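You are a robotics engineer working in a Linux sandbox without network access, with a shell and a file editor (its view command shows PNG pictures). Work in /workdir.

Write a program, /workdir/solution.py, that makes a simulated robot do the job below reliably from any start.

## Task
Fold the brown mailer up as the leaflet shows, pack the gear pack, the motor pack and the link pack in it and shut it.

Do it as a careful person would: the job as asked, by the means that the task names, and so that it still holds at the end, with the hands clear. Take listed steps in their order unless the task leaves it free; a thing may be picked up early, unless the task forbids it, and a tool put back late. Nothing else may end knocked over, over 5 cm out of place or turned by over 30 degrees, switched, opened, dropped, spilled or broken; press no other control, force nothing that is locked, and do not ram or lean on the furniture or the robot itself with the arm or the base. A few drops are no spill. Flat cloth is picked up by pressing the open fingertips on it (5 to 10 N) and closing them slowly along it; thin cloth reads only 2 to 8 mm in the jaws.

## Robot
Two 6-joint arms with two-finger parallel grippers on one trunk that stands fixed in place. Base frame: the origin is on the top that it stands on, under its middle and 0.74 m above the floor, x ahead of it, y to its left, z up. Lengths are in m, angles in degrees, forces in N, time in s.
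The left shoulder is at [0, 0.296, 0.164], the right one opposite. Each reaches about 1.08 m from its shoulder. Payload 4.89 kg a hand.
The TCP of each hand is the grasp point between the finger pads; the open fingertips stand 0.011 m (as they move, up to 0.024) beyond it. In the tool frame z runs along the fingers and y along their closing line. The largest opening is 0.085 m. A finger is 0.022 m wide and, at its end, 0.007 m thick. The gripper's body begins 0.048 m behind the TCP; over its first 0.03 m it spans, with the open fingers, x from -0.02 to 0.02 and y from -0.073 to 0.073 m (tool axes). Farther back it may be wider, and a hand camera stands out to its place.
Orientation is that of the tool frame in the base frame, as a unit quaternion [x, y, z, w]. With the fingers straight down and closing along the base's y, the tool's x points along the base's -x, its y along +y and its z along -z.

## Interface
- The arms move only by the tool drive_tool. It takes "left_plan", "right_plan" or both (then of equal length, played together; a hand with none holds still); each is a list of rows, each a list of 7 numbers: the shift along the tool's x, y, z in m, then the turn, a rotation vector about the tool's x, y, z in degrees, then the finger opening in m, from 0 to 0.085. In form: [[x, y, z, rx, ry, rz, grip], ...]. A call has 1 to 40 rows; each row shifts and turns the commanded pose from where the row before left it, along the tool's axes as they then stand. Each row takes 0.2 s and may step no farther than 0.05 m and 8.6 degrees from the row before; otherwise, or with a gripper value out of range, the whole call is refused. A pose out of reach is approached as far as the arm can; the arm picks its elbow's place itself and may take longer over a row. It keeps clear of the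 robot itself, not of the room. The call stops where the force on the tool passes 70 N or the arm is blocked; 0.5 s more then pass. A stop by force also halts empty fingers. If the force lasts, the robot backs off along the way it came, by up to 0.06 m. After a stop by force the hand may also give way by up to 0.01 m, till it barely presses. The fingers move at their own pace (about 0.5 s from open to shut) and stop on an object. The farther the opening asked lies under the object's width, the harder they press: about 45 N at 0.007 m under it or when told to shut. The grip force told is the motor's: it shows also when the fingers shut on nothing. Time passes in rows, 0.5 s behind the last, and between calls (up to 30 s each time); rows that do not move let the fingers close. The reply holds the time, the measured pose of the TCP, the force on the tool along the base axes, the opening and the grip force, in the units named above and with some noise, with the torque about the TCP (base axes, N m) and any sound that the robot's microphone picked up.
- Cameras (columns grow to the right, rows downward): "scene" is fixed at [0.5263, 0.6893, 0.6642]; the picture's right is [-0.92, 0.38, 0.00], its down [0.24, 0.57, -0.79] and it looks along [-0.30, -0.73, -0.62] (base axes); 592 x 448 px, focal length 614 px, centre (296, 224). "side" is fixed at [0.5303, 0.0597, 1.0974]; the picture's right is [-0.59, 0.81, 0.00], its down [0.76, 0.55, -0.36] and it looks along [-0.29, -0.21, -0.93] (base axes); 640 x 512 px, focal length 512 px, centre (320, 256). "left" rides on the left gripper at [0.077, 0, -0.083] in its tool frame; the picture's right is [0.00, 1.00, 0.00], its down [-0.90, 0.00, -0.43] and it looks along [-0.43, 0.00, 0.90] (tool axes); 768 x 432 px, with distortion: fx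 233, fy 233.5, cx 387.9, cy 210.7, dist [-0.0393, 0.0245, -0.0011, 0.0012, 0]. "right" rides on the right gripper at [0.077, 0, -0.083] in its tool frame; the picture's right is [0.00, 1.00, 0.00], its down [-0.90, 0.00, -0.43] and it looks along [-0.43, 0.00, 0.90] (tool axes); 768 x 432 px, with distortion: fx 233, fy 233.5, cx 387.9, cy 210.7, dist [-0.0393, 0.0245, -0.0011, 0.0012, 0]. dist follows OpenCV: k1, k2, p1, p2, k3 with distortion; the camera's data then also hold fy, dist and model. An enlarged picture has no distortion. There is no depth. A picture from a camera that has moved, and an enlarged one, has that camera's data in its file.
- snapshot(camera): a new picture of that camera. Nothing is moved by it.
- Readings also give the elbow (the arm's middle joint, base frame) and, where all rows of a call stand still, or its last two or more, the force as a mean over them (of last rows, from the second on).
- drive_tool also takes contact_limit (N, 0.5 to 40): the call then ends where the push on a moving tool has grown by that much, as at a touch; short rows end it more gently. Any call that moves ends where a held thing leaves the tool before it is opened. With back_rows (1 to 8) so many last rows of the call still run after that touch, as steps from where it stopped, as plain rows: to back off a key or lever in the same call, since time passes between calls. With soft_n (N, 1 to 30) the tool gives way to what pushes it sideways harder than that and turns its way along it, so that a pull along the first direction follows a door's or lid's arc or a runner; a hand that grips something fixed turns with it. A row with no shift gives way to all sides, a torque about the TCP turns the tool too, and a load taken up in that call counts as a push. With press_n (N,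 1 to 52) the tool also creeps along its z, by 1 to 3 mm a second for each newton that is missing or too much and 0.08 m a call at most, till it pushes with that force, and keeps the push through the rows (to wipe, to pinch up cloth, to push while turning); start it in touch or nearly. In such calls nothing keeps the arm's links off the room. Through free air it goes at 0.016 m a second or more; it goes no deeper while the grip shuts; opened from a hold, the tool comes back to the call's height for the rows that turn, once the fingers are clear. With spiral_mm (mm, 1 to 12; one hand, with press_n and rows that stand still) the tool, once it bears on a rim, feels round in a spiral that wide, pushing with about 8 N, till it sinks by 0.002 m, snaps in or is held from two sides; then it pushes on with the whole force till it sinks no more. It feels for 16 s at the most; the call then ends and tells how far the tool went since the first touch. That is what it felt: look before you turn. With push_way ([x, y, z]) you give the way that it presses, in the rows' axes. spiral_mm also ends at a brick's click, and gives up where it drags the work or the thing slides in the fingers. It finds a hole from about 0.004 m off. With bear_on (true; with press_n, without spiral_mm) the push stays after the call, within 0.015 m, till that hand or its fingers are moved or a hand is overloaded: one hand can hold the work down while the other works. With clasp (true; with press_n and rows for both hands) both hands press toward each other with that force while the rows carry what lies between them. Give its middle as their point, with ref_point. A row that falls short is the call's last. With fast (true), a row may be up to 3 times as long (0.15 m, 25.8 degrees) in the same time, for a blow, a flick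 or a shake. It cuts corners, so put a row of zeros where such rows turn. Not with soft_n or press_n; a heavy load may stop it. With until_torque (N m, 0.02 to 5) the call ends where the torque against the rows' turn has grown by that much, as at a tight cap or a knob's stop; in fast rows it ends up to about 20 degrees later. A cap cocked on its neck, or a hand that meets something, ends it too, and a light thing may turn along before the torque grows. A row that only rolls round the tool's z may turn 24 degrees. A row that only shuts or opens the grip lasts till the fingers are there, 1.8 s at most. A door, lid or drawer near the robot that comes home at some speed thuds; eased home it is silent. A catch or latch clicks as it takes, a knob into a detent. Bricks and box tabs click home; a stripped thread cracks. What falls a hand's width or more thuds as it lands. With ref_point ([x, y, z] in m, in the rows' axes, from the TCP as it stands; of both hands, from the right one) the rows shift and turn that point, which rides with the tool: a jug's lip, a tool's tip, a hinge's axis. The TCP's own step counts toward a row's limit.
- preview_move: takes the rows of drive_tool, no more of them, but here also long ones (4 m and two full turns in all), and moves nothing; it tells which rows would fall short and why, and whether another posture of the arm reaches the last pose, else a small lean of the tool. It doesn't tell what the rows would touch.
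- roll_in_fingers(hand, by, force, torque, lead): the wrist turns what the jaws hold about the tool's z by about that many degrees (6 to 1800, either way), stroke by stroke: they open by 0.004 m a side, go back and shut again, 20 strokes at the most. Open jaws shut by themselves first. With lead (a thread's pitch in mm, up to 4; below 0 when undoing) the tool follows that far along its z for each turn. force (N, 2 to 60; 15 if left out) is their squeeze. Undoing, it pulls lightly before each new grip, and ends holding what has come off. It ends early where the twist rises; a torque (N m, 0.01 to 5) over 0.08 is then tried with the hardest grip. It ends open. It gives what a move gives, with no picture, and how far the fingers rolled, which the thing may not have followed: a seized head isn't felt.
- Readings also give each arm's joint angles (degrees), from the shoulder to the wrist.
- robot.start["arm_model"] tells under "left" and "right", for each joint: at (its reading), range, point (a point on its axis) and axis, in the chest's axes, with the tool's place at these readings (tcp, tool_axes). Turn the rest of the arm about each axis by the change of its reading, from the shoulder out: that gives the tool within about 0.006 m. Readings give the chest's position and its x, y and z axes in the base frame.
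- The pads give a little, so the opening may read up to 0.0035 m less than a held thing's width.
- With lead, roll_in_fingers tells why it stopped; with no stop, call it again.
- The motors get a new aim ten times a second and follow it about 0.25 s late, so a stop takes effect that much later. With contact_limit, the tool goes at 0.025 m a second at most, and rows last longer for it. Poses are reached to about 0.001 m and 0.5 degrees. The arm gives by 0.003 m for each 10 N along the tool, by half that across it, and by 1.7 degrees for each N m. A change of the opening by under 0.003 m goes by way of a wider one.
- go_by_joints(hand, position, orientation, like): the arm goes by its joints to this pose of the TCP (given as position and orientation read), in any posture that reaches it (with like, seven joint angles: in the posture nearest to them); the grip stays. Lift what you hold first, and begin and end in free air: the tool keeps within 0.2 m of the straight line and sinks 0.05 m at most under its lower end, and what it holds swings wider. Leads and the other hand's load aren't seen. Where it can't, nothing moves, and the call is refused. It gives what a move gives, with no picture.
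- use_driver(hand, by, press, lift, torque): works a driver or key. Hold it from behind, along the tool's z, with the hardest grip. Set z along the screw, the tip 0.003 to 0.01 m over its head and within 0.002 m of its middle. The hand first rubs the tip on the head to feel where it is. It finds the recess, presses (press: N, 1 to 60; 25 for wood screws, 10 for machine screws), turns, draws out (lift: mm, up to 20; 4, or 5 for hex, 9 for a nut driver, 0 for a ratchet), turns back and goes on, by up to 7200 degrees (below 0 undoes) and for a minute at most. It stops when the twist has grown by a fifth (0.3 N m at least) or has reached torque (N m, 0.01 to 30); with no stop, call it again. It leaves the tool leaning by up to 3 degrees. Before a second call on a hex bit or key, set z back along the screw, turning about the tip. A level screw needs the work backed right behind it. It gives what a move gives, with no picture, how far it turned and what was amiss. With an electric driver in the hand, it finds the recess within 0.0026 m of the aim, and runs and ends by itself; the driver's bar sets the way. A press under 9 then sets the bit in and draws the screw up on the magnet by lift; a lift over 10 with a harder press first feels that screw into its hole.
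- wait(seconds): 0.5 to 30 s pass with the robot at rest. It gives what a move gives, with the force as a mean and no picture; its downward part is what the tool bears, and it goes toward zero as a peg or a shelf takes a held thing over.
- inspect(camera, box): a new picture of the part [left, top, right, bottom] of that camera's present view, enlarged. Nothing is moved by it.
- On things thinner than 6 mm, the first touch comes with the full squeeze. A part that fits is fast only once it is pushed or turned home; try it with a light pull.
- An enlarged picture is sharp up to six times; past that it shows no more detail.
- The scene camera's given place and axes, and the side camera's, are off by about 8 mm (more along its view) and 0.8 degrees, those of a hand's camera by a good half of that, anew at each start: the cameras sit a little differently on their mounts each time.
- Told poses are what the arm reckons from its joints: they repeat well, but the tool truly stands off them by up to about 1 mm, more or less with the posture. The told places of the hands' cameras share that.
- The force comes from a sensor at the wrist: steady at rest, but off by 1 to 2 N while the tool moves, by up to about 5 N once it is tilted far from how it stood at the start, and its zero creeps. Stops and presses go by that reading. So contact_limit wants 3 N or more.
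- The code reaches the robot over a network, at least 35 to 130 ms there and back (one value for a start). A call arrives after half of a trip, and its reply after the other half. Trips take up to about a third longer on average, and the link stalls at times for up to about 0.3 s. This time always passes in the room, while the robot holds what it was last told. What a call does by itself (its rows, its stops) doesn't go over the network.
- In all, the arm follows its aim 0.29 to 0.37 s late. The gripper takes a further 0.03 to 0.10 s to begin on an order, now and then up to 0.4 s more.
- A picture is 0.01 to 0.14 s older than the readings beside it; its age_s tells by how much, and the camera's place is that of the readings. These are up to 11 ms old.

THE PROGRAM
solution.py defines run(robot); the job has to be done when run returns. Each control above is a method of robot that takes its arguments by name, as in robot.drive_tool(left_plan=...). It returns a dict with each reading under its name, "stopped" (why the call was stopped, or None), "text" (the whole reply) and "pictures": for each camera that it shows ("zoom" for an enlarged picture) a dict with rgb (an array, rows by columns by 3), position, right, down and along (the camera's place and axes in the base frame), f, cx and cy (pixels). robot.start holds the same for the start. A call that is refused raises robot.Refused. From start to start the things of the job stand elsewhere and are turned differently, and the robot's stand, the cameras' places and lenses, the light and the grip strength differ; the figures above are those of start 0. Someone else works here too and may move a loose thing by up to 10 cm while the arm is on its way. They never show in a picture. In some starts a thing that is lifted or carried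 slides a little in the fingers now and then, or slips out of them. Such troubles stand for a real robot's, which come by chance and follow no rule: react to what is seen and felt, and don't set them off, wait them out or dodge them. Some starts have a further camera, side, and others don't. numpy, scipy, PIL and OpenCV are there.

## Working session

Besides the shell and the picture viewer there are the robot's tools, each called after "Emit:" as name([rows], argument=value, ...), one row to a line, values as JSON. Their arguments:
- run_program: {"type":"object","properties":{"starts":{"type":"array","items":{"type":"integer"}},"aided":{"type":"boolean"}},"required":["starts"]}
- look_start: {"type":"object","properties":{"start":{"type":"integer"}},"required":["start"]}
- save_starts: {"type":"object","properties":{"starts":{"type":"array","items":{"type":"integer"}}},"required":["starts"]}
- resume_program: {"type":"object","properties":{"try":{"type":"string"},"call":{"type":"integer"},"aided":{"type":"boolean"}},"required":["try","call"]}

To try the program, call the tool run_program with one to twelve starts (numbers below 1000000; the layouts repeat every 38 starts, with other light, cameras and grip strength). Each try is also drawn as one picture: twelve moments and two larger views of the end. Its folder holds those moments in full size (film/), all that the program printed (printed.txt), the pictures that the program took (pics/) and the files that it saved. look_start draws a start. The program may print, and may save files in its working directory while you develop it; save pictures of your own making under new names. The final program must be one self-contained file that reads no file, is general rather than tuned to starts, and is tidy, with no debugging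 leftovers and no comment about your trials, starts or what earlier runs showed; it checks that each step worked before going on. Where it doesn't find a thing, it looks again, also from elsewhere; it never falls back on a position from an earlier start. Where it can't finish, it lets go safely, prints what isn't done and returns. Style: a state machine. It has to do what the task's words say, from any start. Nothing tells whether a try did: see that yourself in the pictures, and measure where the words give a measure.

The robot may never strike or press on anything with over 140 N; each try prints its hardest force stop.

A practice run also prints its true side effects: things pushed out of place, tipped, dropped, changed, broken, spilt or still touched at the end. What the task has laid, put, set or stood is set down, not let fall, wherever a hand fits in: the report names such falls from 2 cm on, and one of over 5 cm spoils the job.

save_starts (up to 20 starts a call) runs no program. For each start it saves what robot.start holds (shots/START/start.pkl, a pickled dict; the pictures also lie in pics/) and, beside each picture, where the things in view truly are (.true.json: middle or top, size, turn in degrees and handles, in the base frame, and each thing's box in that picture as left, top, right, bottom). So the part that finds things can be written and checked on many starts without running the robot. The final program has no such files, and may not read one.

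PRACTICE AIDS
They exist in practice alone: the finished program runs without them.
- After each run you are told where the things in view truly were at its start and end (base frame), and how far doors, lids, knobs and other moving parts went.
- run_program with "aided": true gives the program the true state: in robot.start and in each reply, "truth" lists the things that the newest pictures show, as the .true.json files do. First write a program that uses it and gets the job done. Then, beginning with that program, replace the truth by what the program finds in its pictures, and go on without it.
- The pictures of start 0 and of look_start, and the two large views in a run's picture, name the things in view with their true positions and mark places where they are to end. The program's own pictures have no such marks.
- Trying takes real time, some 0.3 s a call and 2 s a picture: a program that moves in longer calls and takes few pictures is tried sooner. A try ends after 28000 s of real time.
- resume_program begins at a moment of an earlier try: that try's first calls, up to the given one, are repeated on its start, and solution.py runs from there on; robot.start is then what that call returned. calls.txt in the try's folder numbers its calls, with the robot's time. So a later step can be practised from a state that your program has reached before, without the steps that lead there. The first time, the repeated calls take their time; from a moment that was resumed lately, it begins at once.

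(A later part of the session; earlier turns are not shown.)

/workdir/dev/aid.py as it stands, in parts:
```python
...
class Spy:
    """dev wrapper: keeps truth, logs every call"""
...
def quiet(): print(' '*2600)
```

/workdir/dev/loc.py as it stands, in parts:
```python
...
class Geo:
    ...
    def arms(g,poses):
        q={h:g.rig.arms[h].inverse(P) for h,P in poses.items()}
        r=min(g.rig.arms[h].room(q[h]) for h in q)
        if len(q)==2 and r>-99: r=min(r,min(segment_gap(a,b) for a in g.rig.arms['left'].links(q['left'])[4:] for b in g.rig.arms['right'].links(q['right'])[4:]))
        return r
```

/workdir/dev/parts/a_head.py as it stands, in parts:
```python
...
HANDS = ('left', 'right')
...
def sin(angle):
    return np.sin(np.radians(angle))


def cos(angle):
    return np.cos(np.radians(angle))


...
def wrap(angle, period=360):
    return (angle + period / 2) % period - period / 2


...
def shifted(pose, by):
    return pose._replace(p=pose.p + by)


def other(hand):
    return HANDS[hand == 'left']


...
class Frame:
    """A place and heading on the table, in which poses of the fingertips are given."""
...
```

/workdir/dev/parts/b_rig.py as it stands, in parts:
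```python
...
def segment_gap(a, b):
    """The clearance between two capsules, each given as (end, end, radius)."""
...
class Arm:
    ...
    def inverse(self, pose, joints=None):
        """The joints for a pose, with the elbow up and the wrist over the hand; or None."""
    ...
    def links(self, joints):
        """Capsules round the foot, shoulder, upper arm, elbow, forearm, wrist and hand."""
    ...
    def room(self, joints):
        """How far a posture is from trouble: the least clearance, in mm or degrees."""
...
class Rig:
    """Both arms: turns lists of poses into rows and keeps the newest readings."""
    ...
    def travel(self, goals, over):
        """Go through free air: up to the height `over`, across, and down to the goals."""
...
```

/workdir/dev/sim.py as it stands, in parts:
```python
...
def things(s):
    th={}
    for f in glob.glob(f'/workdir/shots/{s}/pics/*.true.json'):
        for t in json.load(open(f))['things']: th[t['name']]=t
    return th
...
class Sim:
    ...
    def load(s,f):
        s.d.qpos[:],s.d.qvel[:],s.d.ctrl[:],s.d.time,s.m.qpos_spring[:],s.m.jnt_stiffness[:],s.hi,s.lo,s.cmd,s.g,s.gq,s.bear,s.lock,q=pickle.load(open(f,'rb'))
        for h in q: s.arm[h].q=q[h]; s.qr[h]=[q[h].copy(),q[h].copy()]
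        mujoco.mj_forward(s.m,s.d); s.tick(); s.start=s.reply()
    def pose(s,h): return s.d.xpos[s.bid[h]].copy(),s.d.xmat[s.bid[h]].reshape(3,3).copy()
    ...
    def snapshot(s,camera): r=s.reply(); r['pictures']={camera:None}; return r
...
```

View /workdir/runs/023_start34/film.png

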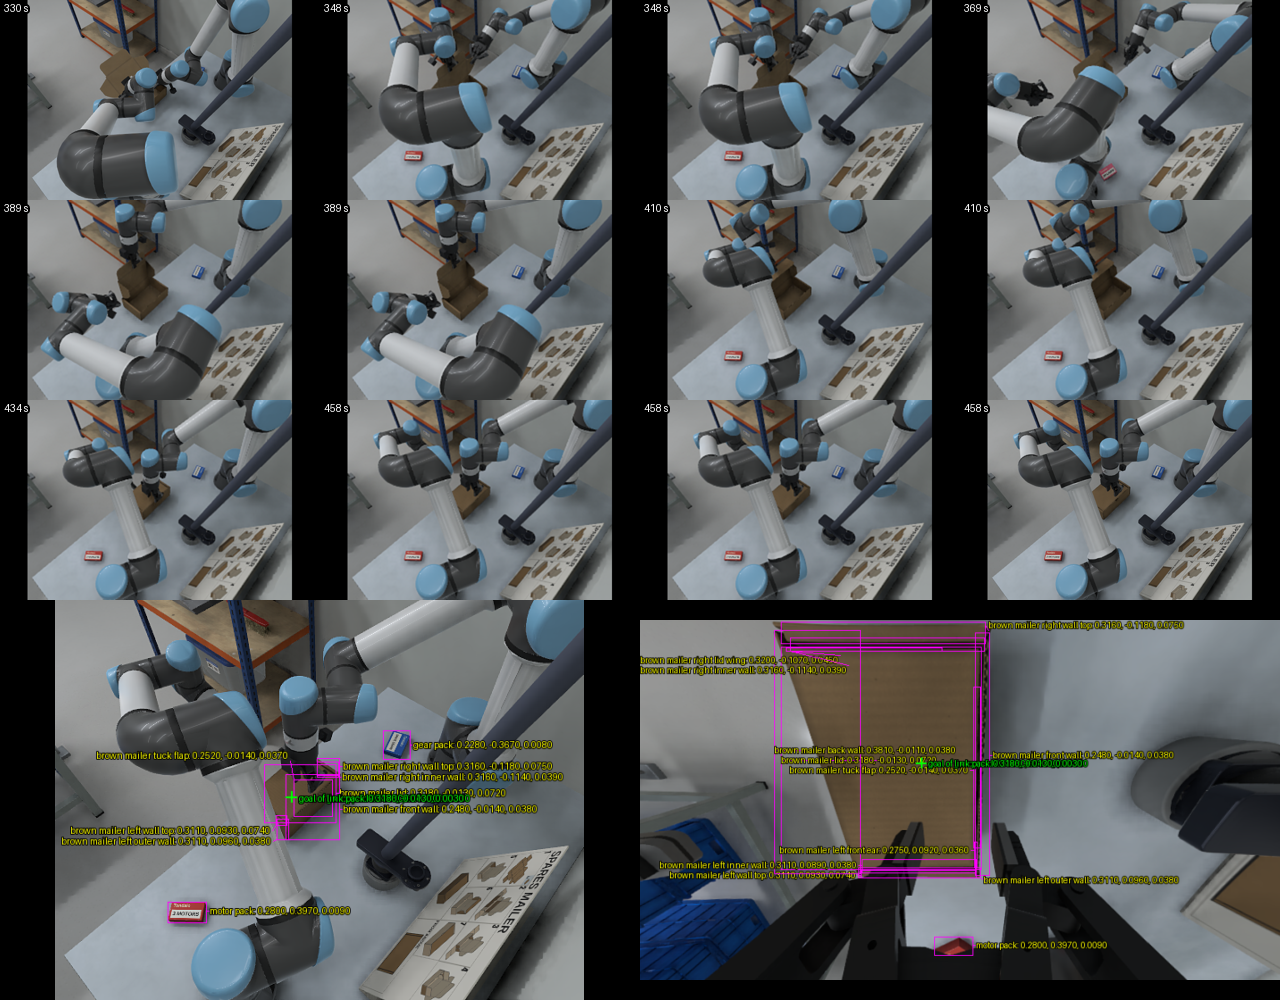

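```bash
cd /workdir && python3 - <<'E'
import pickle,numpy as np,cv2,json,glob
ims=[]
for s in range(38):
    st=pickle.load(open(f'shots/{s}/start.pkl','rb'))
    p=st['pictures']; im=p['side' if 'side' in p else 'scene']['rgb']
    im=cv2.resize(np.ascontiguousarray(im),(256,200),interpolation=cv2.INTER_AREA); cv2.putText(im,str(s),(4,16),0,0.6,(255,255,0),2); ims.append(im)
ims+= [ims[0]*0]*2
cv2.imwrite('/tmp/a.png',np.vstack([np.hstack(ims[i:i+8]) for i in range(0,40,8)])[...,::-1])
sizes={}
for f in glob.glob('shots/*/pics/*.true.json'):
    d=json.load(open(f))
    for t in (d if isinstance(d,list) else d.get('things',d)):
        if 'size' in t: sizes.setdefault(t['name'],set()).add(tuple(t['size']))
for k,v in sizes.items(): print(k,v)
E
```

```text
brown mailer {(0.216, 0.133, 0.003)}
gear pack {(0.09, 0.055, 0.016)}
brown mailer inside {(0.172, 0.106)}
motor pack {(0.08, 0.044, 0.017)}
link pack {(0.07, 0.048, 0.016)}
leaflet {(0.42, 0.193, 0.265)}
```

View /tmp/a.png

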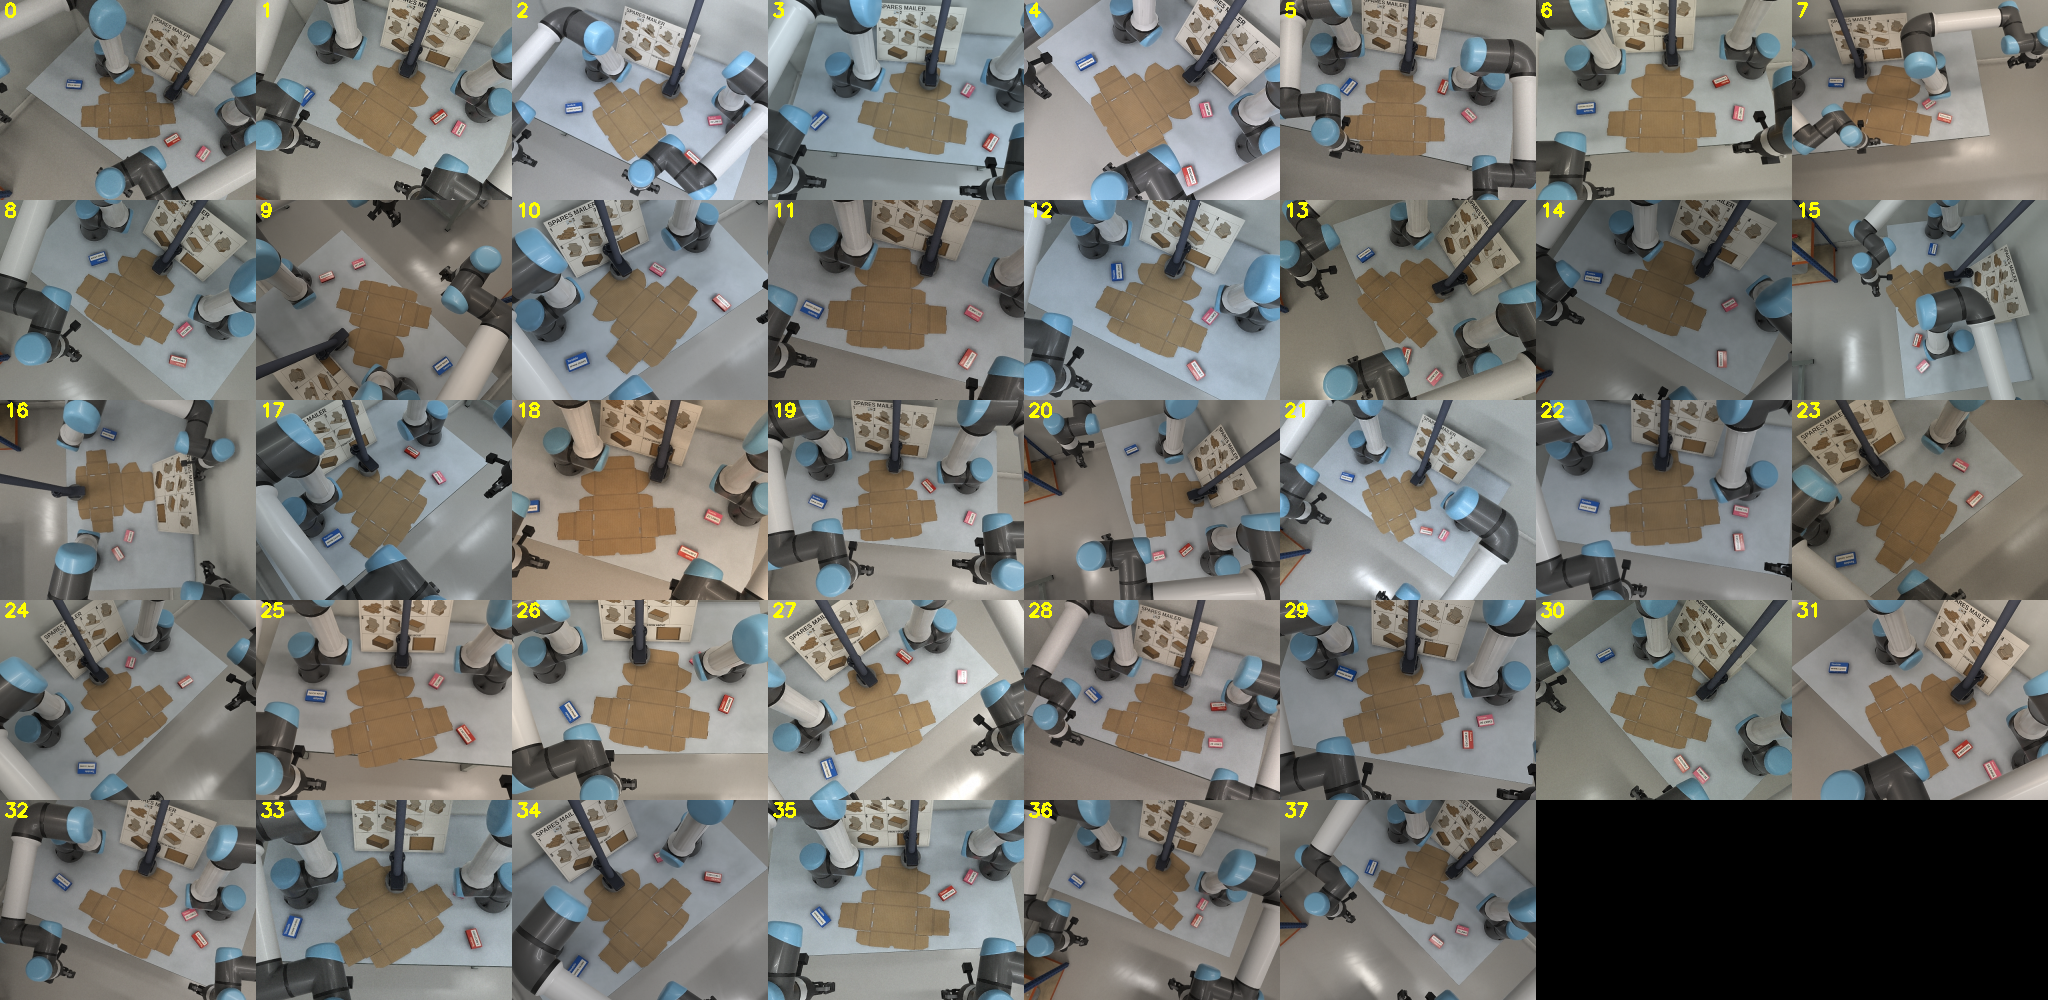

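```bash
cd /workdir && cat dev/loc.py && sed -n 1,275p dev/sim.py | cut -c1-230 | grep -n "def \|class \|pack" && cat /tmp/t17.py && python3 -c "
import json;d=json.load(open('shots/3/pics/000_side.true.json'));print(json.dumps(d)[:900])"
```

```text
"""local harness"""
import sys,glob; sys.path.insert(0,'/workdir/dev')
import sim as S
from sim import Sim,things
for _f in sorted(glob.glob('/workdir/dev/parts/[a-h]_*.py')): exec(compile(open(_f).read(),_f,'exec'),globals())
exec(open('/workdir/dev/aid.py').read(),globals())
def resume(f,log=True,start=6,edge=.43,**k):
    s=Sim(start,edge=edge,**k); s.load(f); spy=Spy(s,log); rig=Rig(spy); F=Closer(rig); F.box=spy.frame()
    for h in HANDS: rig.aim[h]=rig.aim[h]._replace(grip=s.g[h]*1000)
    if log: spy.after=s.report
    return s,spy,rig,F
import mujoco
class Geo:
    """static clearance queries in the planning model"""
    def __init__(g,box):
        g.s=s=Sim(6,place=(box.origin[0]/1000,box.origin[1]/1000,box.yaw),edge=.49); s.nopacks(); g.rig=Rig(s); g.box=box
        g.hg={h:[i for i in range(s.m.ngeom) if s.m.geom(i).name.split()[0]==h and s.m.geom_contype[i]>1] for h in HANDS}
    def card(g,**A):
        for n,a in A.items():
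            for k,m in enumerate(g.s.names):
                if m.replace(' ','_').endswith(n): g.s.d.qpos[g.s.qa[k]]=np.radians(a)
    def hand(g,h,P):
        d=g.s.d; d.joint(h).qpos[:3]=P.p/1000; d.joint(h).qpos[3:]=Rotation.from_matrix(P.R).as_quat(scalar_first=True); q=S.g2q(P.grip/1000)
        for k in 'ab': d.joint(h+k+'1').qpos[0]=q; d.joint(h+k+'2').qpos[0]=-q
    def cloud(g,i):
        if not hasattr(g,'cl'): list(g.s.faces()); g.cl={}
        if i not in g.cl:
            v,f,_=g.s.hull[i]; P=[]
            for t in f:
                n=int(max(np.linalg.norm(v[t]-v[np.roll(t,1)],axis=1))/.006)+1
                P+=[(a*v[t[0]]+b*v[t[1]]+(n-a-b)*v[t[2]])/n for a in range(n+1) for b in range(n+1-a)]
            P=np.array(P); _,k=np.unique(np.round(P/.004),axis=0,return_index=True); g.cl[i]=np.vstack([v,P[k]])
        return g.cl[i]
    def gap(g,h,names,skip=()):
        s=g.s; mujoco.mj_kinematics(s.m,s.d); best=(60,'')
        ids=[i for i in g.hg[h] if s.m.geom(i).name.split()[1][:3] not in skip]
        P=np.vstack([g.cloud(i)@s.d.geom_xmat[i].reshape(3,3).T+s.d.geom_xpos[i] for i in ids])*1000; who=np.concatenate([[i]*len(g.cloud(i)) for i in ids])
        for n in names:
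            if n=='table': d=P[:,2]; w=who
            else:
                p=[p for p in S.PAN if p[0]==n][0]; B=s.d.body(n); L=(P-B.xpos*1000)@B.xmat.reshape(3,3)+(*(p[2] or (0,0)),0); V=np.array(p[4],float)
                k=(np.abs(L[:,2])<25)&(L[:,:2]>V.min(0)-25).all(1)&(L[:,:2]<V.max(0)+25).all(1); L=L[k]; w=who[k]
                if not len(L): continue
                E=np.roll(V,-1,0)-V; N=np.c_[E[:,1],-E[:,0]]/np.linalg.norm(E,axis=1)[:,None]; N*=np.sign(((V-V.mean(0))*N).sum(1))[:,None]
                o=np.maximum((L[:,:2]@N.T-(V*N).sum(1)).max(1),0); d=np.hypot(o,np.maximum(np.abs(L[:,2])-1.5,0))
            k=d.argmin(); best=min(best,(round(float(d[k]),1),s.m.geom(w[k]).name.split()[1]+'|'+n))
        return best
    def arms(g,poses):
        q={h:g.rig.arms[h].inverse(P) for h,P in poses.items()}
        r=min(g.rig.arms[h].room(q[h]) for h in q)
        if len(q)==2 and r>-99: r=min(r,min(segment_gap(a,b) for a in g.rig.arms['left'].links(q['left'])[4:] for b in g.rig.arms['right'].links(q['right'])[4:]))
        return r
5:def rect(x0,x1,y0,y1): return [(x0,y0),(x1,y0),(x1,y1),(x0,y1)]
6:def panels():
23:def build(th,hp,mu=0.6,edge=0.47,muf=0.7):
26:    def body(p,par):
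60:    packs=''
61:    for n,c in(('gear pack','.1 .2 .8'),('motor pack','.8 .1 .1'),('link pack','.9 .4 .5')):
62:        t=th[n]; packs+=f'<body name="{n}" pos="{f3(t["centre"])}" euler="0 0 {t["yaw"]}"><freejoint name="{n}"/><geom name="{n}" type="box" size="{f3(np.array(t["size"])/2)}" mass="0.05" rgba="{c} 1" friction="0.5"/></body>'
66:<worldbody><geom name="table" type="box" pos="{edge-.5} 0 -0.02" size=".5 .7 .02" friction="0.6" rgba=".7 .75 .8 1"/>{card}{hands}{packs}</worldbody><equality>{eq}</equality><actuator>{act}</actuator></mujoco>'''
67:def f3(v): return ' '.join(f'{x:.6g}' for x in v)
68:def g2q(w): return np.radians(40.06)-np.arcsin((0.037-(0.0854-w)/2)/0.0575)
69:def q2g(q): return 0.0854-2*(0.037-0.0575*np.sin(np.radians(40.06)-q))
70:class Arm:
71:    def __init__(s,m):
75:    def fk(s,q):
81:    def ik(s,p,R,q=None,n=12):
88:    def caps(s,q):
92:def segd(a,b,c,d):
97:def clearance(caps):
113:def things(s):
118:class Refused(Exception): pass
119:class Sim:
121:    def __init__(s,start=6,mu=0.6,edge=0.47,place=None,muf=0.7):
134:    def save(s,f): pickle.dump((s.d.qpos,s.d.qvel,s.d.ctrl,s.d.time,s.m.qpos_spring,s.m.jnt_stiffness,s.hi,s.lo,s.cmd,s.g,s.gq,s.bear,s.lock,{h:a.q for h,a in s.arm.items()}),open(f,'wb'))
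135:    def load(s,f):
139:    def pose(s,h): return s.d.xpos[s.bid[h]].copy(),s.d.xmat[s.bid[h]].reshape(3,3).copy()
140:    def tick(s):
155:    def watch(s):
163:    def arms(s,hs):
179:    def report(s):
183:    def drive_tool(s,left_plan=None,right_plan=None,contact_limit=None,press_n=None,push_way=None,bear_on=False,fast=False):
221:    def wait(s,seconds):
224:    def snapshot(s,camera): r=s.reply(); r['pictures']={camera:None}; return r
225:    def reply(s,stop=None):
231:        for n,b in(('brown mailer','base'),('gear pack',)*2,('motor pack',)*2,('link pack',)*2):
235:    def faces(s):
246:    def render(s,az,el,W=400,Hh=320,scale=800,at=(0,.03,.07)):
262:    def shot(s,tag='',view=None):
264:    def sheet(s,f='/tmp/s.png',cols=4,most=16):
269:    def preset(s,**A):
274:    def nopacks(s):
275:        for i,n in enumerate(('gear pack','motor pack','link pack')): s.d.joint(n).qpos[:2]=[-.3,.2*i]
import sys; sys.path.insert(0,'/workdir/dev')
from loc import *
exec(open('/workdir/dev/e.py').read())
s,spy,rig,F=resume('/tmp/st4.pkl',start=34)
s.film_dt=4; s.view=(50,25,400,320,650,(0,.03,.14))
try:
    stage6(spy,rig,F); s.save('/tmp/st6.pkl'); stage7(spy,rig,F); s.save('/tmp/st7.pkl'); stage8(spy,rig,F)
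finally: s.sheet()
{"time_s": 0.0, "things": [{"name": "brown mailer", "centre": [0.23, -0.068, 0.002], "size": [0.216, 0.133, 0.003], "yaw": 83.0, "tilt": 0, "foot_top_z": [0.0, 0.003], "box": [299, 269, 422, 357]}, {"name": "gear pack", "centre": [0.27, -0.52, 0.008], "size": [0.09, 0.055, 0.016], "yaw": 146.0, "tilt": 0, "foot_top_z": [0.0, 0.016], "box": [105, 282, 153, 335]}, {"name": "brown mailer inside", "top": [0.226, -0.067, 0.003], "size": [0.172, 0.106], "yaw": 83.0}, {"name": "motor pack", "centre": [0.301, 0.298, 0.009], "size": [0.08, 0.044, 0.017], "yaw": 148.0, "tilt": 0, "foot_top_z": [0.0, 0.017], "box": [534, 340, 579, 390]}, {"name": "link pack", "centre": [0.035, 0.201, 0.008], "size": [0.07, 0.048, 0.016], "yaw": -28.0, "tilt": 0, "foot_top_z": [0.0, 0.016], "box": [480, 212, 519, 252]}, {"name": "brown mailer right front ear", "centre": [0.348, 0.054, 0.002], "handles": [[0.347, 0.0
```

```bash
cd /workdir && sed -n 5,66p dev/sim.py | cut -c1-260 && sed -n 113,133p dev/sim.py | cut -c1-260 && sed -n 163,182p dev/sim.py | cut -c1-260 && cat > /tmp/g1.py <<'E'
import sys; sys.path.insert(0,'/workdir/dev')
from loc import *
import pickle
for s in range(38):
    st=pickle.load(open(f'/workdir/shots/{s}/start.pkl','rb'))
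    class R: start=st
    rig=Rig(R); th=things(s); out=''
    W=Frame(0,0,0)
    park={h:rig.arms[h].links(rig.arms[h].inverse(W.pose((400,sg*430,250),-X))) for h,sg in zip(HANDS,(1,-1))}
    m=th['brown mailer']; out+=f"{s:2d} M({m['centre'][0]*1000:.0f},{m['centre'][1]*1000:.0f},{m['yaw']:.0f})"
    for n in('gear','motor','link'):
        t=th[n+' pack']; P=Frame(t['centre'][0]*1000,t['centre'][1]*1000,t['yaw']); best=None
        for tilt in (0,10,20,30,40,50,60):
            for h,c,sg in product(HANDS,(1,-1),(1,-1)):
                g=P.pose((0,0,3),c*X,70,(sg*tilt,0)); a=rig.arms[h]; r=99
                for dz in(0,90):
                    q=a.inverse(shifted(g,dz*Z)); r=min(r,a.room(q))
                    if r>25: r=min(r,min(segment_gap(u,v) for u in a.links(q)[2:] for v in park[other(h)]))
                if r>27 and (best is None or r>best[0]): best=(r,h[0],tilt*sg*c)
            if best: break
        out+=f" {n[0]}({P.origin[0]:.0f},{P.origin[1]:.0f},{wrap(P.yaw,180):.0f})"+(f"{best[1]}{best[2]}" if best else 'XXXX')
    print(out)
E
python3 /tmp/g1.py
```

```text
def rect(x0,x1,y0,y1): return [(x0,y0),(x1,y0),(x1,y1),(x0,y1)]
def panels():
    P=[('base',None,None,None,rect(-108.3,108.3,-66.5,66.5),0)]
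    P.append(('front wall','base',(0,-66.5),(-1,0,0),rect(-105,105,-139.5,-66.5),210))
    P.append(('back wall','base',(0,66.5),(1,0,0),rect(-105,105,66.5,139.5),210))
    P.append(('lid','back wall',(0,139.5),(1,0,0),rect(-97,97,139.5,268.5),194))
    P.append(('tuck flap','lid',(0,268.5),(1,0,0),[(-92,268.5),(92,268.5),(92,318),(87,330),(75,335),(-75,335),(-87,330),(-92,318)],184))
    for n,s in(('left',-1),('right',1)):
        ax=(0,-s,0)
        for m,t in(('front',-1),('back',1)):
            P.append((f'{n} {m} ear',f'{m} wall',(s*105,t*103.8),ax,[(s*x,t*y) for x,y in[(105,69.5),(164.5,69.5),(167,72.5),(167,122),(142,135),(105,138)]],68))
        P.append((f'{n} outer wall','base',(s*108.3,0),ax,rect(s*108.3,s*181.3,-67.5,67.5),133))
        P.append((f'{n} wall top',f'{n} outer wall',(s*181.3,0),ax,rect(s*181.3,s*188,-63.5,63.5),200))
        P.append((f'{n} inner wall',f'{n} wall top',(s*188,0),ax,[(s*188,-63.5),(s*259,-60.5),(s*259,60.5),(s*188,63.5)],70))
        P.append((f'{n} lid wing','lid',(s*97,202),ax,[(s*x,y) for x,y in[(97,141.5),(110,144),(123,150),(140,166),(160.5,196),(160.5,239.5),(97,262)]],120))
    return P
PAN=panels()
KPM=0.25/210
def build(th,hp,mu=0.6,edge=0.47,muf=0.7):
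    ass='';kids={}
    for p in PAN: kids.setdefault(p[1],[]).append(p)
    def body(p,par):
        nonlocal ass
        n,_,piv,ax,poly,L=p; piv=np.array(piv or (0,0))/1000
        v=[(x/1000-piv[0],y/1000-piv[1],z) for x,y in poly for z in(-.0015,.0015)]
        a=np.array(v); lo,hi=a.min(0),a.max(0)
        if len(poly)==4 and 'inner' not in n:
            g=f'<geom name="{n}" class="c" type="box" pos="{f3((lo+hi)/2)}" size="{f3((hi-lo)/2)}"/>'
        else:
            ass+=f'<mesh name="{n}" vertex="{f3(a.ravel())}"/>'; g=f'<geom name="{n}" class="c" type="mesh" mesh="{n}"/>'
        if par is None:
            m=th['brown mailer']; h=f'<body name="{n}" pos="{m["centre"][0]} {m["centre"][1]} 0.0015" euler="0 0 {m["yaw"]}"><freejoint name="base"/>'
        else:
            h=f'<body name="{n}" pos="{f3(piv-par)} 0"><joint name="{n}" axis="{f3(ax)}" stiffness="{KPM*L}" damping="{KPM*L*0.02}" armature="2e-5" frictionloss="{KPM*L*0.02}"/>'
        return h+g+''.join(body(k,piv) for k in kids.get(n,[]))+'</body>'
    card=body(PAN[0],None)
    hands='';eq='';act=''
    for i,h in enumerate(('left','right')):
        p,R=hp[h]; q=Rot.from_matrix(R).as_quat(scalar_first=True); z0=-0.1387
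        ct=f'contype="{2<<i}" conaffinity="{1+(4>>i)}"'
        f=''
        for s,k in((1,'a'),(-1,'b')):
            f+=f'''<body name="{h}{k}link" pos="0 {s*.0132} {z0+.0609}" euler="0 0 {0 if s>0 else 180}" gravcomp="1"><joint name="{h}{k}1" axis="1 0 0" damping="0.15" armature="0.003" range="-1 45.7" solreflimit="0.002 1" solimplimit="0.99 0.999 0.001"/>
<geom name="{h} link{k}" class="h" {ct} type="box" pos="0 .0185 .022" euler="-40.06 0 0" size=".0195 .006 .034"/>
<body pos="0 .037 .044" gravcomp="1"><joint name="{h}{k}2" axis="1 0 0" damping="0.05" armature="0.003"/>
<geom name="{h} pad{k}" class="h" {ct} type="box" pos="0 -.0039 .0258" size=".011 .0036 .01875" friction="{muf}" priority="1"/>
<geom name="{h} foll{k}" class="h" {ct} type="mesh" mesh="foll"/></body></body>'''
            eq+=f'<joint joint1="{h}{k}2" joint2="{h}{k}1" polycoef="0 -1 0 0 0" solref="0.004 1" solimp="0.99 0.999 0.001"/>'
        eq+=f'<joint joint1="{h}b1" joint2="{h}a1" solref="0.004 1" solimp="0.99 0.999 0.001"/>'
        act+=f'<position name="{h}" joint="{h}a1" kp="80" kv="1" forcerange="-5 5"/>'
        hands+=f'''<body name="{h}" pos="{f3(p)}" quat="{f3(q)}" gravcomp="1"><freejoint name="{h}"/><inertial pos="0 0 0" mass="6" diaginertia=".05 .05 .05"/>
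<geom name="{h} palm" class="h" {ct} type="box" pos="0 0 {z0+.055}" size=".021 .04 .02"/>
<geom name="{h} body" class="h" {ct} type="cylinder" pos="0 0 {z0-.015}" size=".04 .06"/>
<geom name="{h} cam" class="h" {ct} type="box" pos="0.083 0 -0.096" euler="0 -25.5 0" size=".016 .016 .014"/>
<geom name="{h} camarm" class="h" {ct} type="capsule" fromto="0.04 0 -0.125 0.08 0 -0.105" size=".008"/>{f}</body>'''
    packs=''
    for n,c in(('gear pack','.1 .2 .8'),('motor pack','.8 .1 .1'),('link pack','.9 .4 .5')):
        t=th[n]; packs+=f'<body name="{n}" pos="{f3(t["centre"])}" euler="0 0 {t["yaw"]}"><freejoint name="{n}"/><geom name="{n}" type="box" size="{f3(np.array(t["size"])/2)}" mass="0.05" rgba="{c} 1" friction="0.5"/></body>'
    return f'''<mujoco><option timestep="0.001" integrator="implicitfast" cone="elliptic" impratio="5"/>
<default><geom solref="0.004 1" solimp="0.95 0.99 0.001"/><default class="c"><geom density="170" friction="{mu}" rgba=".75 .55 .3 1"/></default><default class="h"><geom density="2000" friction="0.6" rgba=".3 .3 .33 1"/></default></default>
<asset>{ass}<mesh name="foll" vertex="{f3(np.array([(x*w,y,z) for x in(-1,1) for y,z,w in[(-.005,-.004,.0135),(-.005,.007,.0135),(-.001,.026,.008),(.003,.012,.011),(.023,-.003,.0135),(.023,-.012,.0135),(.012,-.014,.0135)]]).ravel())}"/></asset>
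<worldbody><geom name="table" type="box" pos="{edge-.5} 0 -0.02" size=".5 .7 .02" friction="0.6" rgba=".7 .75 .8 1"/>{card}{hands}{packs}</worldbody><equality>{eq}</equality><actuator>{act}</actuator></mujoco>'''
def things(s):
    th={}
    for f in glob.glob(f'/workdir/shots/{s}/pics/*.true.json'):
        for t in json.load(open(f))['things']: th[t['name']]=t
    return th
class Refused(Exception): pass
class Sim:
    Refused=Refused
    def __init__(s,start=6,mu=0.6,edge=0.47,place=None,muf=0.7):
        st=pickle.load(open(f'/workdir/shots/{start}/start.pkl','rb')); th=things(start)
        if place: th['brown mailer'].update(centre=[*place[:2],.002],yaw=place[2])
        s.H=('left','right'); s.th=th
        s.cmd={h:(np.array(st[h+'_position']),Rot.from_quat(st[h+'_orientation']).as_matrix()) for h in s.H}
        s.m=mujoco.MjModel.from_xml_string(build(th,s.cmd,mu,edge,muf)); s.d=mujoco.MjData(s.m); mujoco.mj_forward(s.m,s.d)
        s.arm={h:Arm(st['arm_model'][h]) for h in s.H}; s.model=st['arm_model']
        s.names=[p[0] for p in PAN[1:]]; s.qa=np.array([s.m.joint(n).qposadr[0] for n in s.names]); s.hi=np.zeros(len(s.qa)); s.lo=s.hi.copy()
        s.bid={h:s.m.body(h).id for h in s.H}; s.va={h:s.m.joint(h).dofadr[0] for h in s.H}
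        for h in s.H: s.m.dof_damping[s.va[h]:s.va[h]+6]=[300]*3+[2.5]*3
        s.g={h:.085 for h in s.H}; s.gq={h:.085 for h in s.H}; s.F={h:np.zeros(3) for h in s.H}; s.M={h:np.zeros(3) for h in s.H}; s.bear={h:False for h in s.H}
        s.lock={}; s.frames=[]; s.warn={}; s.touch={}; s.peak={h:0 for h in s.H}; s.film_dt=None; s.next_film=0; s.view=(35,30); s.qr={h:[s.arm[h].q.copy(),s.arm[h].q.copy()] for h in s.H}
        s.start=s.reply()
    def arms(s,hs):
        for h in hs:
            a=s.arm[h]; q,e=a.ik(*s.cmd[h])
            if np.abs(q-a.q).max()>30: s.warn[h+' jump']=round(np.abs(q-a.q).max())
            a.q=q; s.qr[h]=[np.minimum(q,s.qr[h][0]),np.maximum(q,s.qr[h][1])]
            if e>1e-3: s.warn[h+' reach']=round(e,3)
            for j in range(6):
                if not a.rng[j,0]<q[j]<a.rng[j,1]: s.warn[f'{h} q{j}']=round(q[j])
        d,n=clearance({h:s.arm[h].caps(s.arm[h].q) for h in s.H})
        if d<0.025: s.warn[n]=min(s.warn.get(n,99),round(d*1000))
        pts=np.array([s.d.body(p[0]).xpos+s.d.body(p[0]).xmat.reshape(3,3)@[(x-p[2][0])/1000,(y-p[2][1])/1000,0] for p in PAN if 'lid' in p[0] or 'tuck' in p[0] for x,y in p[4]+[np.mean(p[4],0)]])
        for h in hs:
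            for n,(a,b,r) in s.arm[h].caps(s.arm[h].q).items():
                if n in('fore','w1','w2','w3'):
                    t=np.clip((pts-a)@(b-a)/((b-a)@(b-a)),0,1); d=np.linalg.norm(pts-a-t[:,None]*(b-a),axis=1).min()-r
                    if d<.01: s.warn[f'{h} {n}-lid']=min(s.warn.get(f'{h} {n}-lid',99),round(d*1000))
    def report(s):
        t=', '.join(f'{k} {v}' for k,v in s.touch.items() if v>0.3)
        if t or s.warn: print('        pk',*s.peak.values(),t,'  WARN' if s.warn else '',s.warn or '')
        s.touch={}; s.warn={}; s.peak={h:0 for h in s.H}
 0 M(245,-135,128) g(276,-502,-58)r-10 m(227,138,-25)l0 l(197,305,-4)l-30
 1 M(306,-48,79) g(344,-431,-16)r0 m(181,238,-31)l-10 l(200,352,-9)l20
 2 M(269,-121,62) g(325,-420,-56)r0 m(302,248,72)r0 l(61,281,-58)l30
 3 M(230,-68,83) g(270,-520,-34)r-10 m(301,298,-32)r0 l(35,201,-28)l20
 4 M(347,-74,79) g(334,-423,-11)r0 m(355,314,63)l0 l(85,157,58)l0
 5 M(356,2,101) g(184,-287,-22)r30 m(75,210,-9)l20 l(207,367,53)l-60
 6 M(340,-75,85) g(234,-441,-88)r-60 m(138,247,-72)l-20 l(317,303,-19)r0
 7 M(306,119,74) g(54,-158,83)r0 m(338,456,68)l0 l(239,377,-59)r20
 8 M(300,-8,98) g(182,-288,-31)r-60 m(338,365,-65)l0 l(193,296,-9)l-30
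 9 M(301,-32,122) g(302,-471,-9)r-10 m(195,327,-20)l20 l(381,259,-19)r0
10 M(306,-12,106) g(273,-391,79)l10 m(407,303,8)l0 l(95,156,20)l0
11 M(274,-119,101) g(326,-445,80)r0 m(366,257,-20)r0 l(164,245,72)l-20
12 M(272,7,92) g(137,-243,33)r-20 m(397,288,59)l0 l(144,250,-14)l-30
13 M(275,-32,109) g(305,-382,16)r-10 m(335,234,51)r0 l(249,383,22)l-20
14 M(279,-125,98) g(328,-473,-70)r0 m(368,306,29)l0 l(105,211,-30)l-10
15 M(279,87,116) g(100,-259,70)r20 m(297,376,67)r10 l(286,534,36)l-10
16 M(140,7,-86) g(207,366,-22)l20 m(241,-380,-60)r30 l(310,-278,72)l0
17 M(267,-70,104) g(196,-377,84)r50 m(82,261,10)l60 l(299,257,-12)r0
18 M(287,-113,110) g(329,-514,-67)r0 m(326,221,81)r0 l(133,290,80)l-30
19 M(294,0,101) g(261,-406,73)l-20 m(108,204,45)l-20 l(272,443,-20)l-10
20 M(273,-86,77) g(299,-476,9)r-10 m(185,300,20)l-50 l(353,281,-5)r0
21 M(262,-62,63) g(272,-416,-71)r20 m(267,245,-68)r0 l(225,354,3)l20
22 M(266,51,103) g(278,-314,86)l0 m(339,410,13)l0 l(190,406,86)XXXX
23 M(318,-10,109) g(264,-379,64)l10 m(406,272,-84)l0 l(228,337,18)r10
24 M(301,-43,84) g(341,-376,46)r0 m(361,336,80)l0 l(56,197,-58)l-10
25 M(343,-21,108) g(205,-382,89)r50 m(341,294,34)r0 l(84,172,-29)l-10
26 M(299,46,81) g(272,-313,35)l0 m(241,388,-25)l20 l(21,273,-46)l-50
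27 M(251,-93,69) g(249,-419,-17)r20 m(28,227,10)l40 l(300,387,-41)l-10
28 M(317,-52,95) g(238,-429,64)l30 m(75,229,-67)l20 l(277,267,-73)r0
29 M(262,0,113) g(88,-297,78)r30 m(314,307,9)r0 l(215,377,-72)l-40
30 M(266,-66,121) g(263,-538,-10)r-10 m(350,184,84)r0 l(317,287,-90)r0
31 M(282,-94,74) g(300,-537,-49)r0 m(202,169,-10)l0 l(186,315,67)l50
32 M(310,23,84) g(245,-377,73)l20 m(260,385,58)l20 l(156,295,-41)l20
33 M(188,-2,123) g(217,-434,-12)r20 m(252,320,13)r0 l(28,286,-23)XXXX
34 M(260,-1,99) g(228,-367,-72)r60 m(280,397,41)l-10 l(35,277,77)l-30
35 M(307,-95,83) g(283,-442,39)r10 m(191,168,-59)l0 l(110,293,-34)l30
36 M(246,-18,71) g(310,-463,74)r-10 m(270,331,-10)r0 l(160,327,-10)l30
37 M(269,-55,112) g(346,-368,27)r0 m(378,231,-83)r0 l(223,289,-61)l-10
```

```bash
cd /workdir
cat > dev/e3.py <<'E'
def run(robot):
    spy=Spy(robot); rig=Rig(spy); W=Frame(0,0,0)
    try:
        for x,y,z,c in((430,230,270,0),(300,190,250,90),(330,190,220,180)):
            rig.travel({h:W.pose((x,s*y,z),(cos(c),s*sin(c),0),85) for h,s in zip(HANDS,(1,-1))},280 if c==0 else 0)
            for h in HANDS: spy.snapshot(camera=h)
    except Trouble as e: print('TROUBLE',e)
    quiet()
E
dev/build dev/e3.py && cat > /tmp/t20.py <<'E'
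import sys; sys.path.insert(0,'/workdir/dev')
from loc import *
import pickle
W=Frame(0,0,0)
for s in range(38):
    st=pickle.load(open(f'/workdir/shots/{s}/start.pkl','rb'))
    class R: start=st
    rig=Rig(R)
    if s==0:
        for x,y,z,c in((430,230,270,0),(300,190,250,90),(330,190,220,180)):
            for h,g in zip(HANDS,(1,-1)):
                q=rig.arms[h].inverse(W.pose((x,g*y,z),(cos(c),g*sin(c),0),85)); print(h,q,rig.arms[h].room(q))
        print(rig.arms['left'].limits,rig.arms['right'].limits)
    print(s,[(rig.pose(h).p.round().tolist()) for h in HANDS],rig.arms['left'].points[0],rig.arms['right'].points[0],'side' in st['pictures'])
E
python3 /tmp/t20.py
```

```text
789 solution.py
left [   8.4  -12.8  111.    98.2   90.  -171.6] 26.777043093609052
right [   8.4  -12.8  111.    98.2   90.  -171.6] 26.800836552243254
left [ 20.  -25.8 122.3  96.4  90.  -70. ] 77.69573562341787
right [ 20.  -25.8 122.3  96.4  90.  -70. ] 77.67703777462742
left [ 18.2 -21.2 124.1 102.9  90.   18.2] 77.70295116063463
right [ 18.2 -21.2 124.1 102.9  90.   18.2] 77.68984653946359
[[-170.  170.]
 [ -95.  112.]
 [   2.  164.]
 [ -66.  273.]
 [-170.  170.]
 [-175.  175.]] [[-170.  170.]
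 [ -95.  112.]
 [   2.  164.]
 [ -66.  273.]
 [-170.  170.]
 [-175.  175.]]
0 [[560.0, 26.0, 255.0], [615.0, -487.0, 328.0]] [ 60.  420.  164.2] [  60.  -420.   164.2] True
1 [[526.0, 196.0, 264.0], [502.0, -250.0, 280.0]] [ 60.1 419.8 163.7] [  60.1 -420.2  163.7] True
2 [[555.0, 84.0, 307.0], [669.0, -370.0, 300.0]] [ 60.1 420.  164. ] [  60.1 -420.   164. ] True
3 [[543.0, 143.0, 288.0], [561.0, -396.0, 307.0]] [ 59.9 420.1 164. ] [  59.9 -419.9  164. ] True
4 [[540.0, 150.0, 284.0], [535.0, -281.0, 329.0]] [ 60.2 420.  163.9] [  60.2 -420.   163.9] True
5 [[653.0, 384.0, 258.0], [548.0, -122.0, 337.0]] [ 59.9 419.9 164.1] [  59.9 -420.1  164.1] True
6 [[524.0, 200.0, 336.0], [620.0, -319.0, 242.0]] [ 59.9 419.9 164.2] [  59.9 -420.1  164.2] True
7 [[174.0, 815.0, 315.0], [473.0, 46.0, 235.0]] [ 60.2 419.9 164.1] [  60.2 -420.1  164.1] True
8 [[554.0, 419.0, 311.0], [559.0, -51.0, 323.0]] [ 60.1 420.  164. ] [  60.1 -420.   164. ] True
9 [[568.0, 221.0, 299.0], [524.0, -199.0, 320.0]] [ 59.8 419.9 164. ] [  59.8 -420.1  164. ] True
10 [[545.0, 292.0, 264.0], [620.0, -222.0, 305.0]] [ 60.1 419.9 163.9] [  60.1 -420.1  163.9] True
11 [[532.0, 175.0, 299.0], [510.0, -324.0, 305.0]] [ 60.2 419.9 164. ] [  60.2 -420.1  164. ] True
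12 [[646.0, 422.0, 312.0], [617.0, -99.0, 272.0]] [ 60.1 420.1 164.1] [  60.1 -419.9  164.1] True
13 [[502.0, 250.0, 285.0], [538.0, -160.0, 253.0]] [ 60.  420.2 163.8] [  60.  -419.8  163.8] True
14 [[642.0, 84.0, 268.0], [510.0, -367.0, 247.0]] [ 60.  420.1 163.8] [  60.  -419.9  163.8] True
15 [[149.0, 792.0, 252.0], [470.0, 67.0, 238.0]] [ 59.9 419.9 163.9] [  59.9 -420.1  163.9] True
16 [[642.0, 80.0, 244.0], [619.0, -416.0, 336.0]] [ 60.  420.1 163.9] [  60.  -419.9  163.9] True
17 [[525.0, 199.0, 329.0], [606.0, -283.0, 315.0]] [ 60. 420. 164.] [  60. -420.  164.] True
18 [[541.0, 149.0, 275.0], [518.0, -299.0, 277.0]] [ 60.  420.  164.1] [  60.  -420.   164.1] True
19 [[500.0, 329.0, 318.0], [553.0, -94.0, 321.0]] [ 60.  419.9 163.7] [  60.  -420.1  163.7] True
20 [[532.0, 178.0, 330.0], [581.0, -351.0, 252.0]] [ 59.9 420.1 164.1] [  59.9 -419.9  164.1] True
21 [[649.0, 275.0, 243.0], [512.0, -232.0, 320.0]] [ 60.1 420.1 163.9] [  60.1 -419.9  163.9] True
22 [[416.0, 454.0, 326.0], [560.0, -37.0, 244.0]] [ 60. 420. 164.] [  60. -420.  164.] True
23 [[655.0, 451.0, 261.0], [652.0, -143.0, 234.0]] [ 60.1 419.9 163.9] [  60.1 -420.1  163.9] True
24 [[580.0, 301.0, 262.0], [602.0, -264.0, 326.0]] [ 59.9 420.  164. ] [  59.9 -420.   164. ] True
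25 [[654.0, 272.0, 286.0], [616.0, -271.0, 274.0]] [ 59.8 420.  164.1] [  59.8 -420.   164.1] True
26 [[651.0, 475.0, 312.0], [554.0, -85.0, 321.0]] [ 60. 420. 164.] [  60. -420.  164.] True
27 [[538.0, 160.0, 317.0], [479.0, -292.0, 333.0]] [ 60.  419.9 164.1] [  60.  -420.1  164.1] True
28 [[673.0, 262.0, 252.0], [557.0, -330.0, 273.0]] [ 60.2 420.  164.1] [  60.2 -420.   164.1] True
29 [[491.0, 405.0, 296.0], [560.0, -41.0, 284.0]] [ 60.1 420.  164. ] [  60.1 -420.   164. ] True
30 [[529.0, 186.0, 329.0], [569.0, -359.0, 256.0]] [ 59.8 420.  164.2] [  59.8 -420.   164.2] True
31 [[559.0, 58.0, 327.0], [624.0, -375.0, 280.0]] [ 60.  420.1 163.9] [  60.  -419.9  163.9] True
32 [[495.0, 409.0, 304.0], [626.0, -146.0, 248.0]] [ 60.  420.  163.8] [  60.  -420.   163.8] True
33 [[565.0, 299.0, 322.0], [544.0, -136.0, 261.0]] [ 59.8 419.9 164.1] [  59.8 -420.1  164.1] True
34 [[626.0, 470.0, 301.0], [639.0, -91.0, 233.0]] [ 59.8 419.9 163.9] [  59.8 -420.1  163.9] True
35 [[615.0, 117.0, 259.0], [569.0, -344.0, 340.0]] [ 59.9 420.1 164.1] [  59.9 -419.9  164.1] True
36 [[589.0, 310.0, 275.0], [563.0, -237.0, 270.0]] [ 60.  420.1 164.1] [  60.  -419.9  164.1] True
37 [[629.0, 280.0, 324.0], [595.0, -206.0, 236.0]] [ 60.  420.1 164. ] [  60.  -419.9  164. ] True
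```

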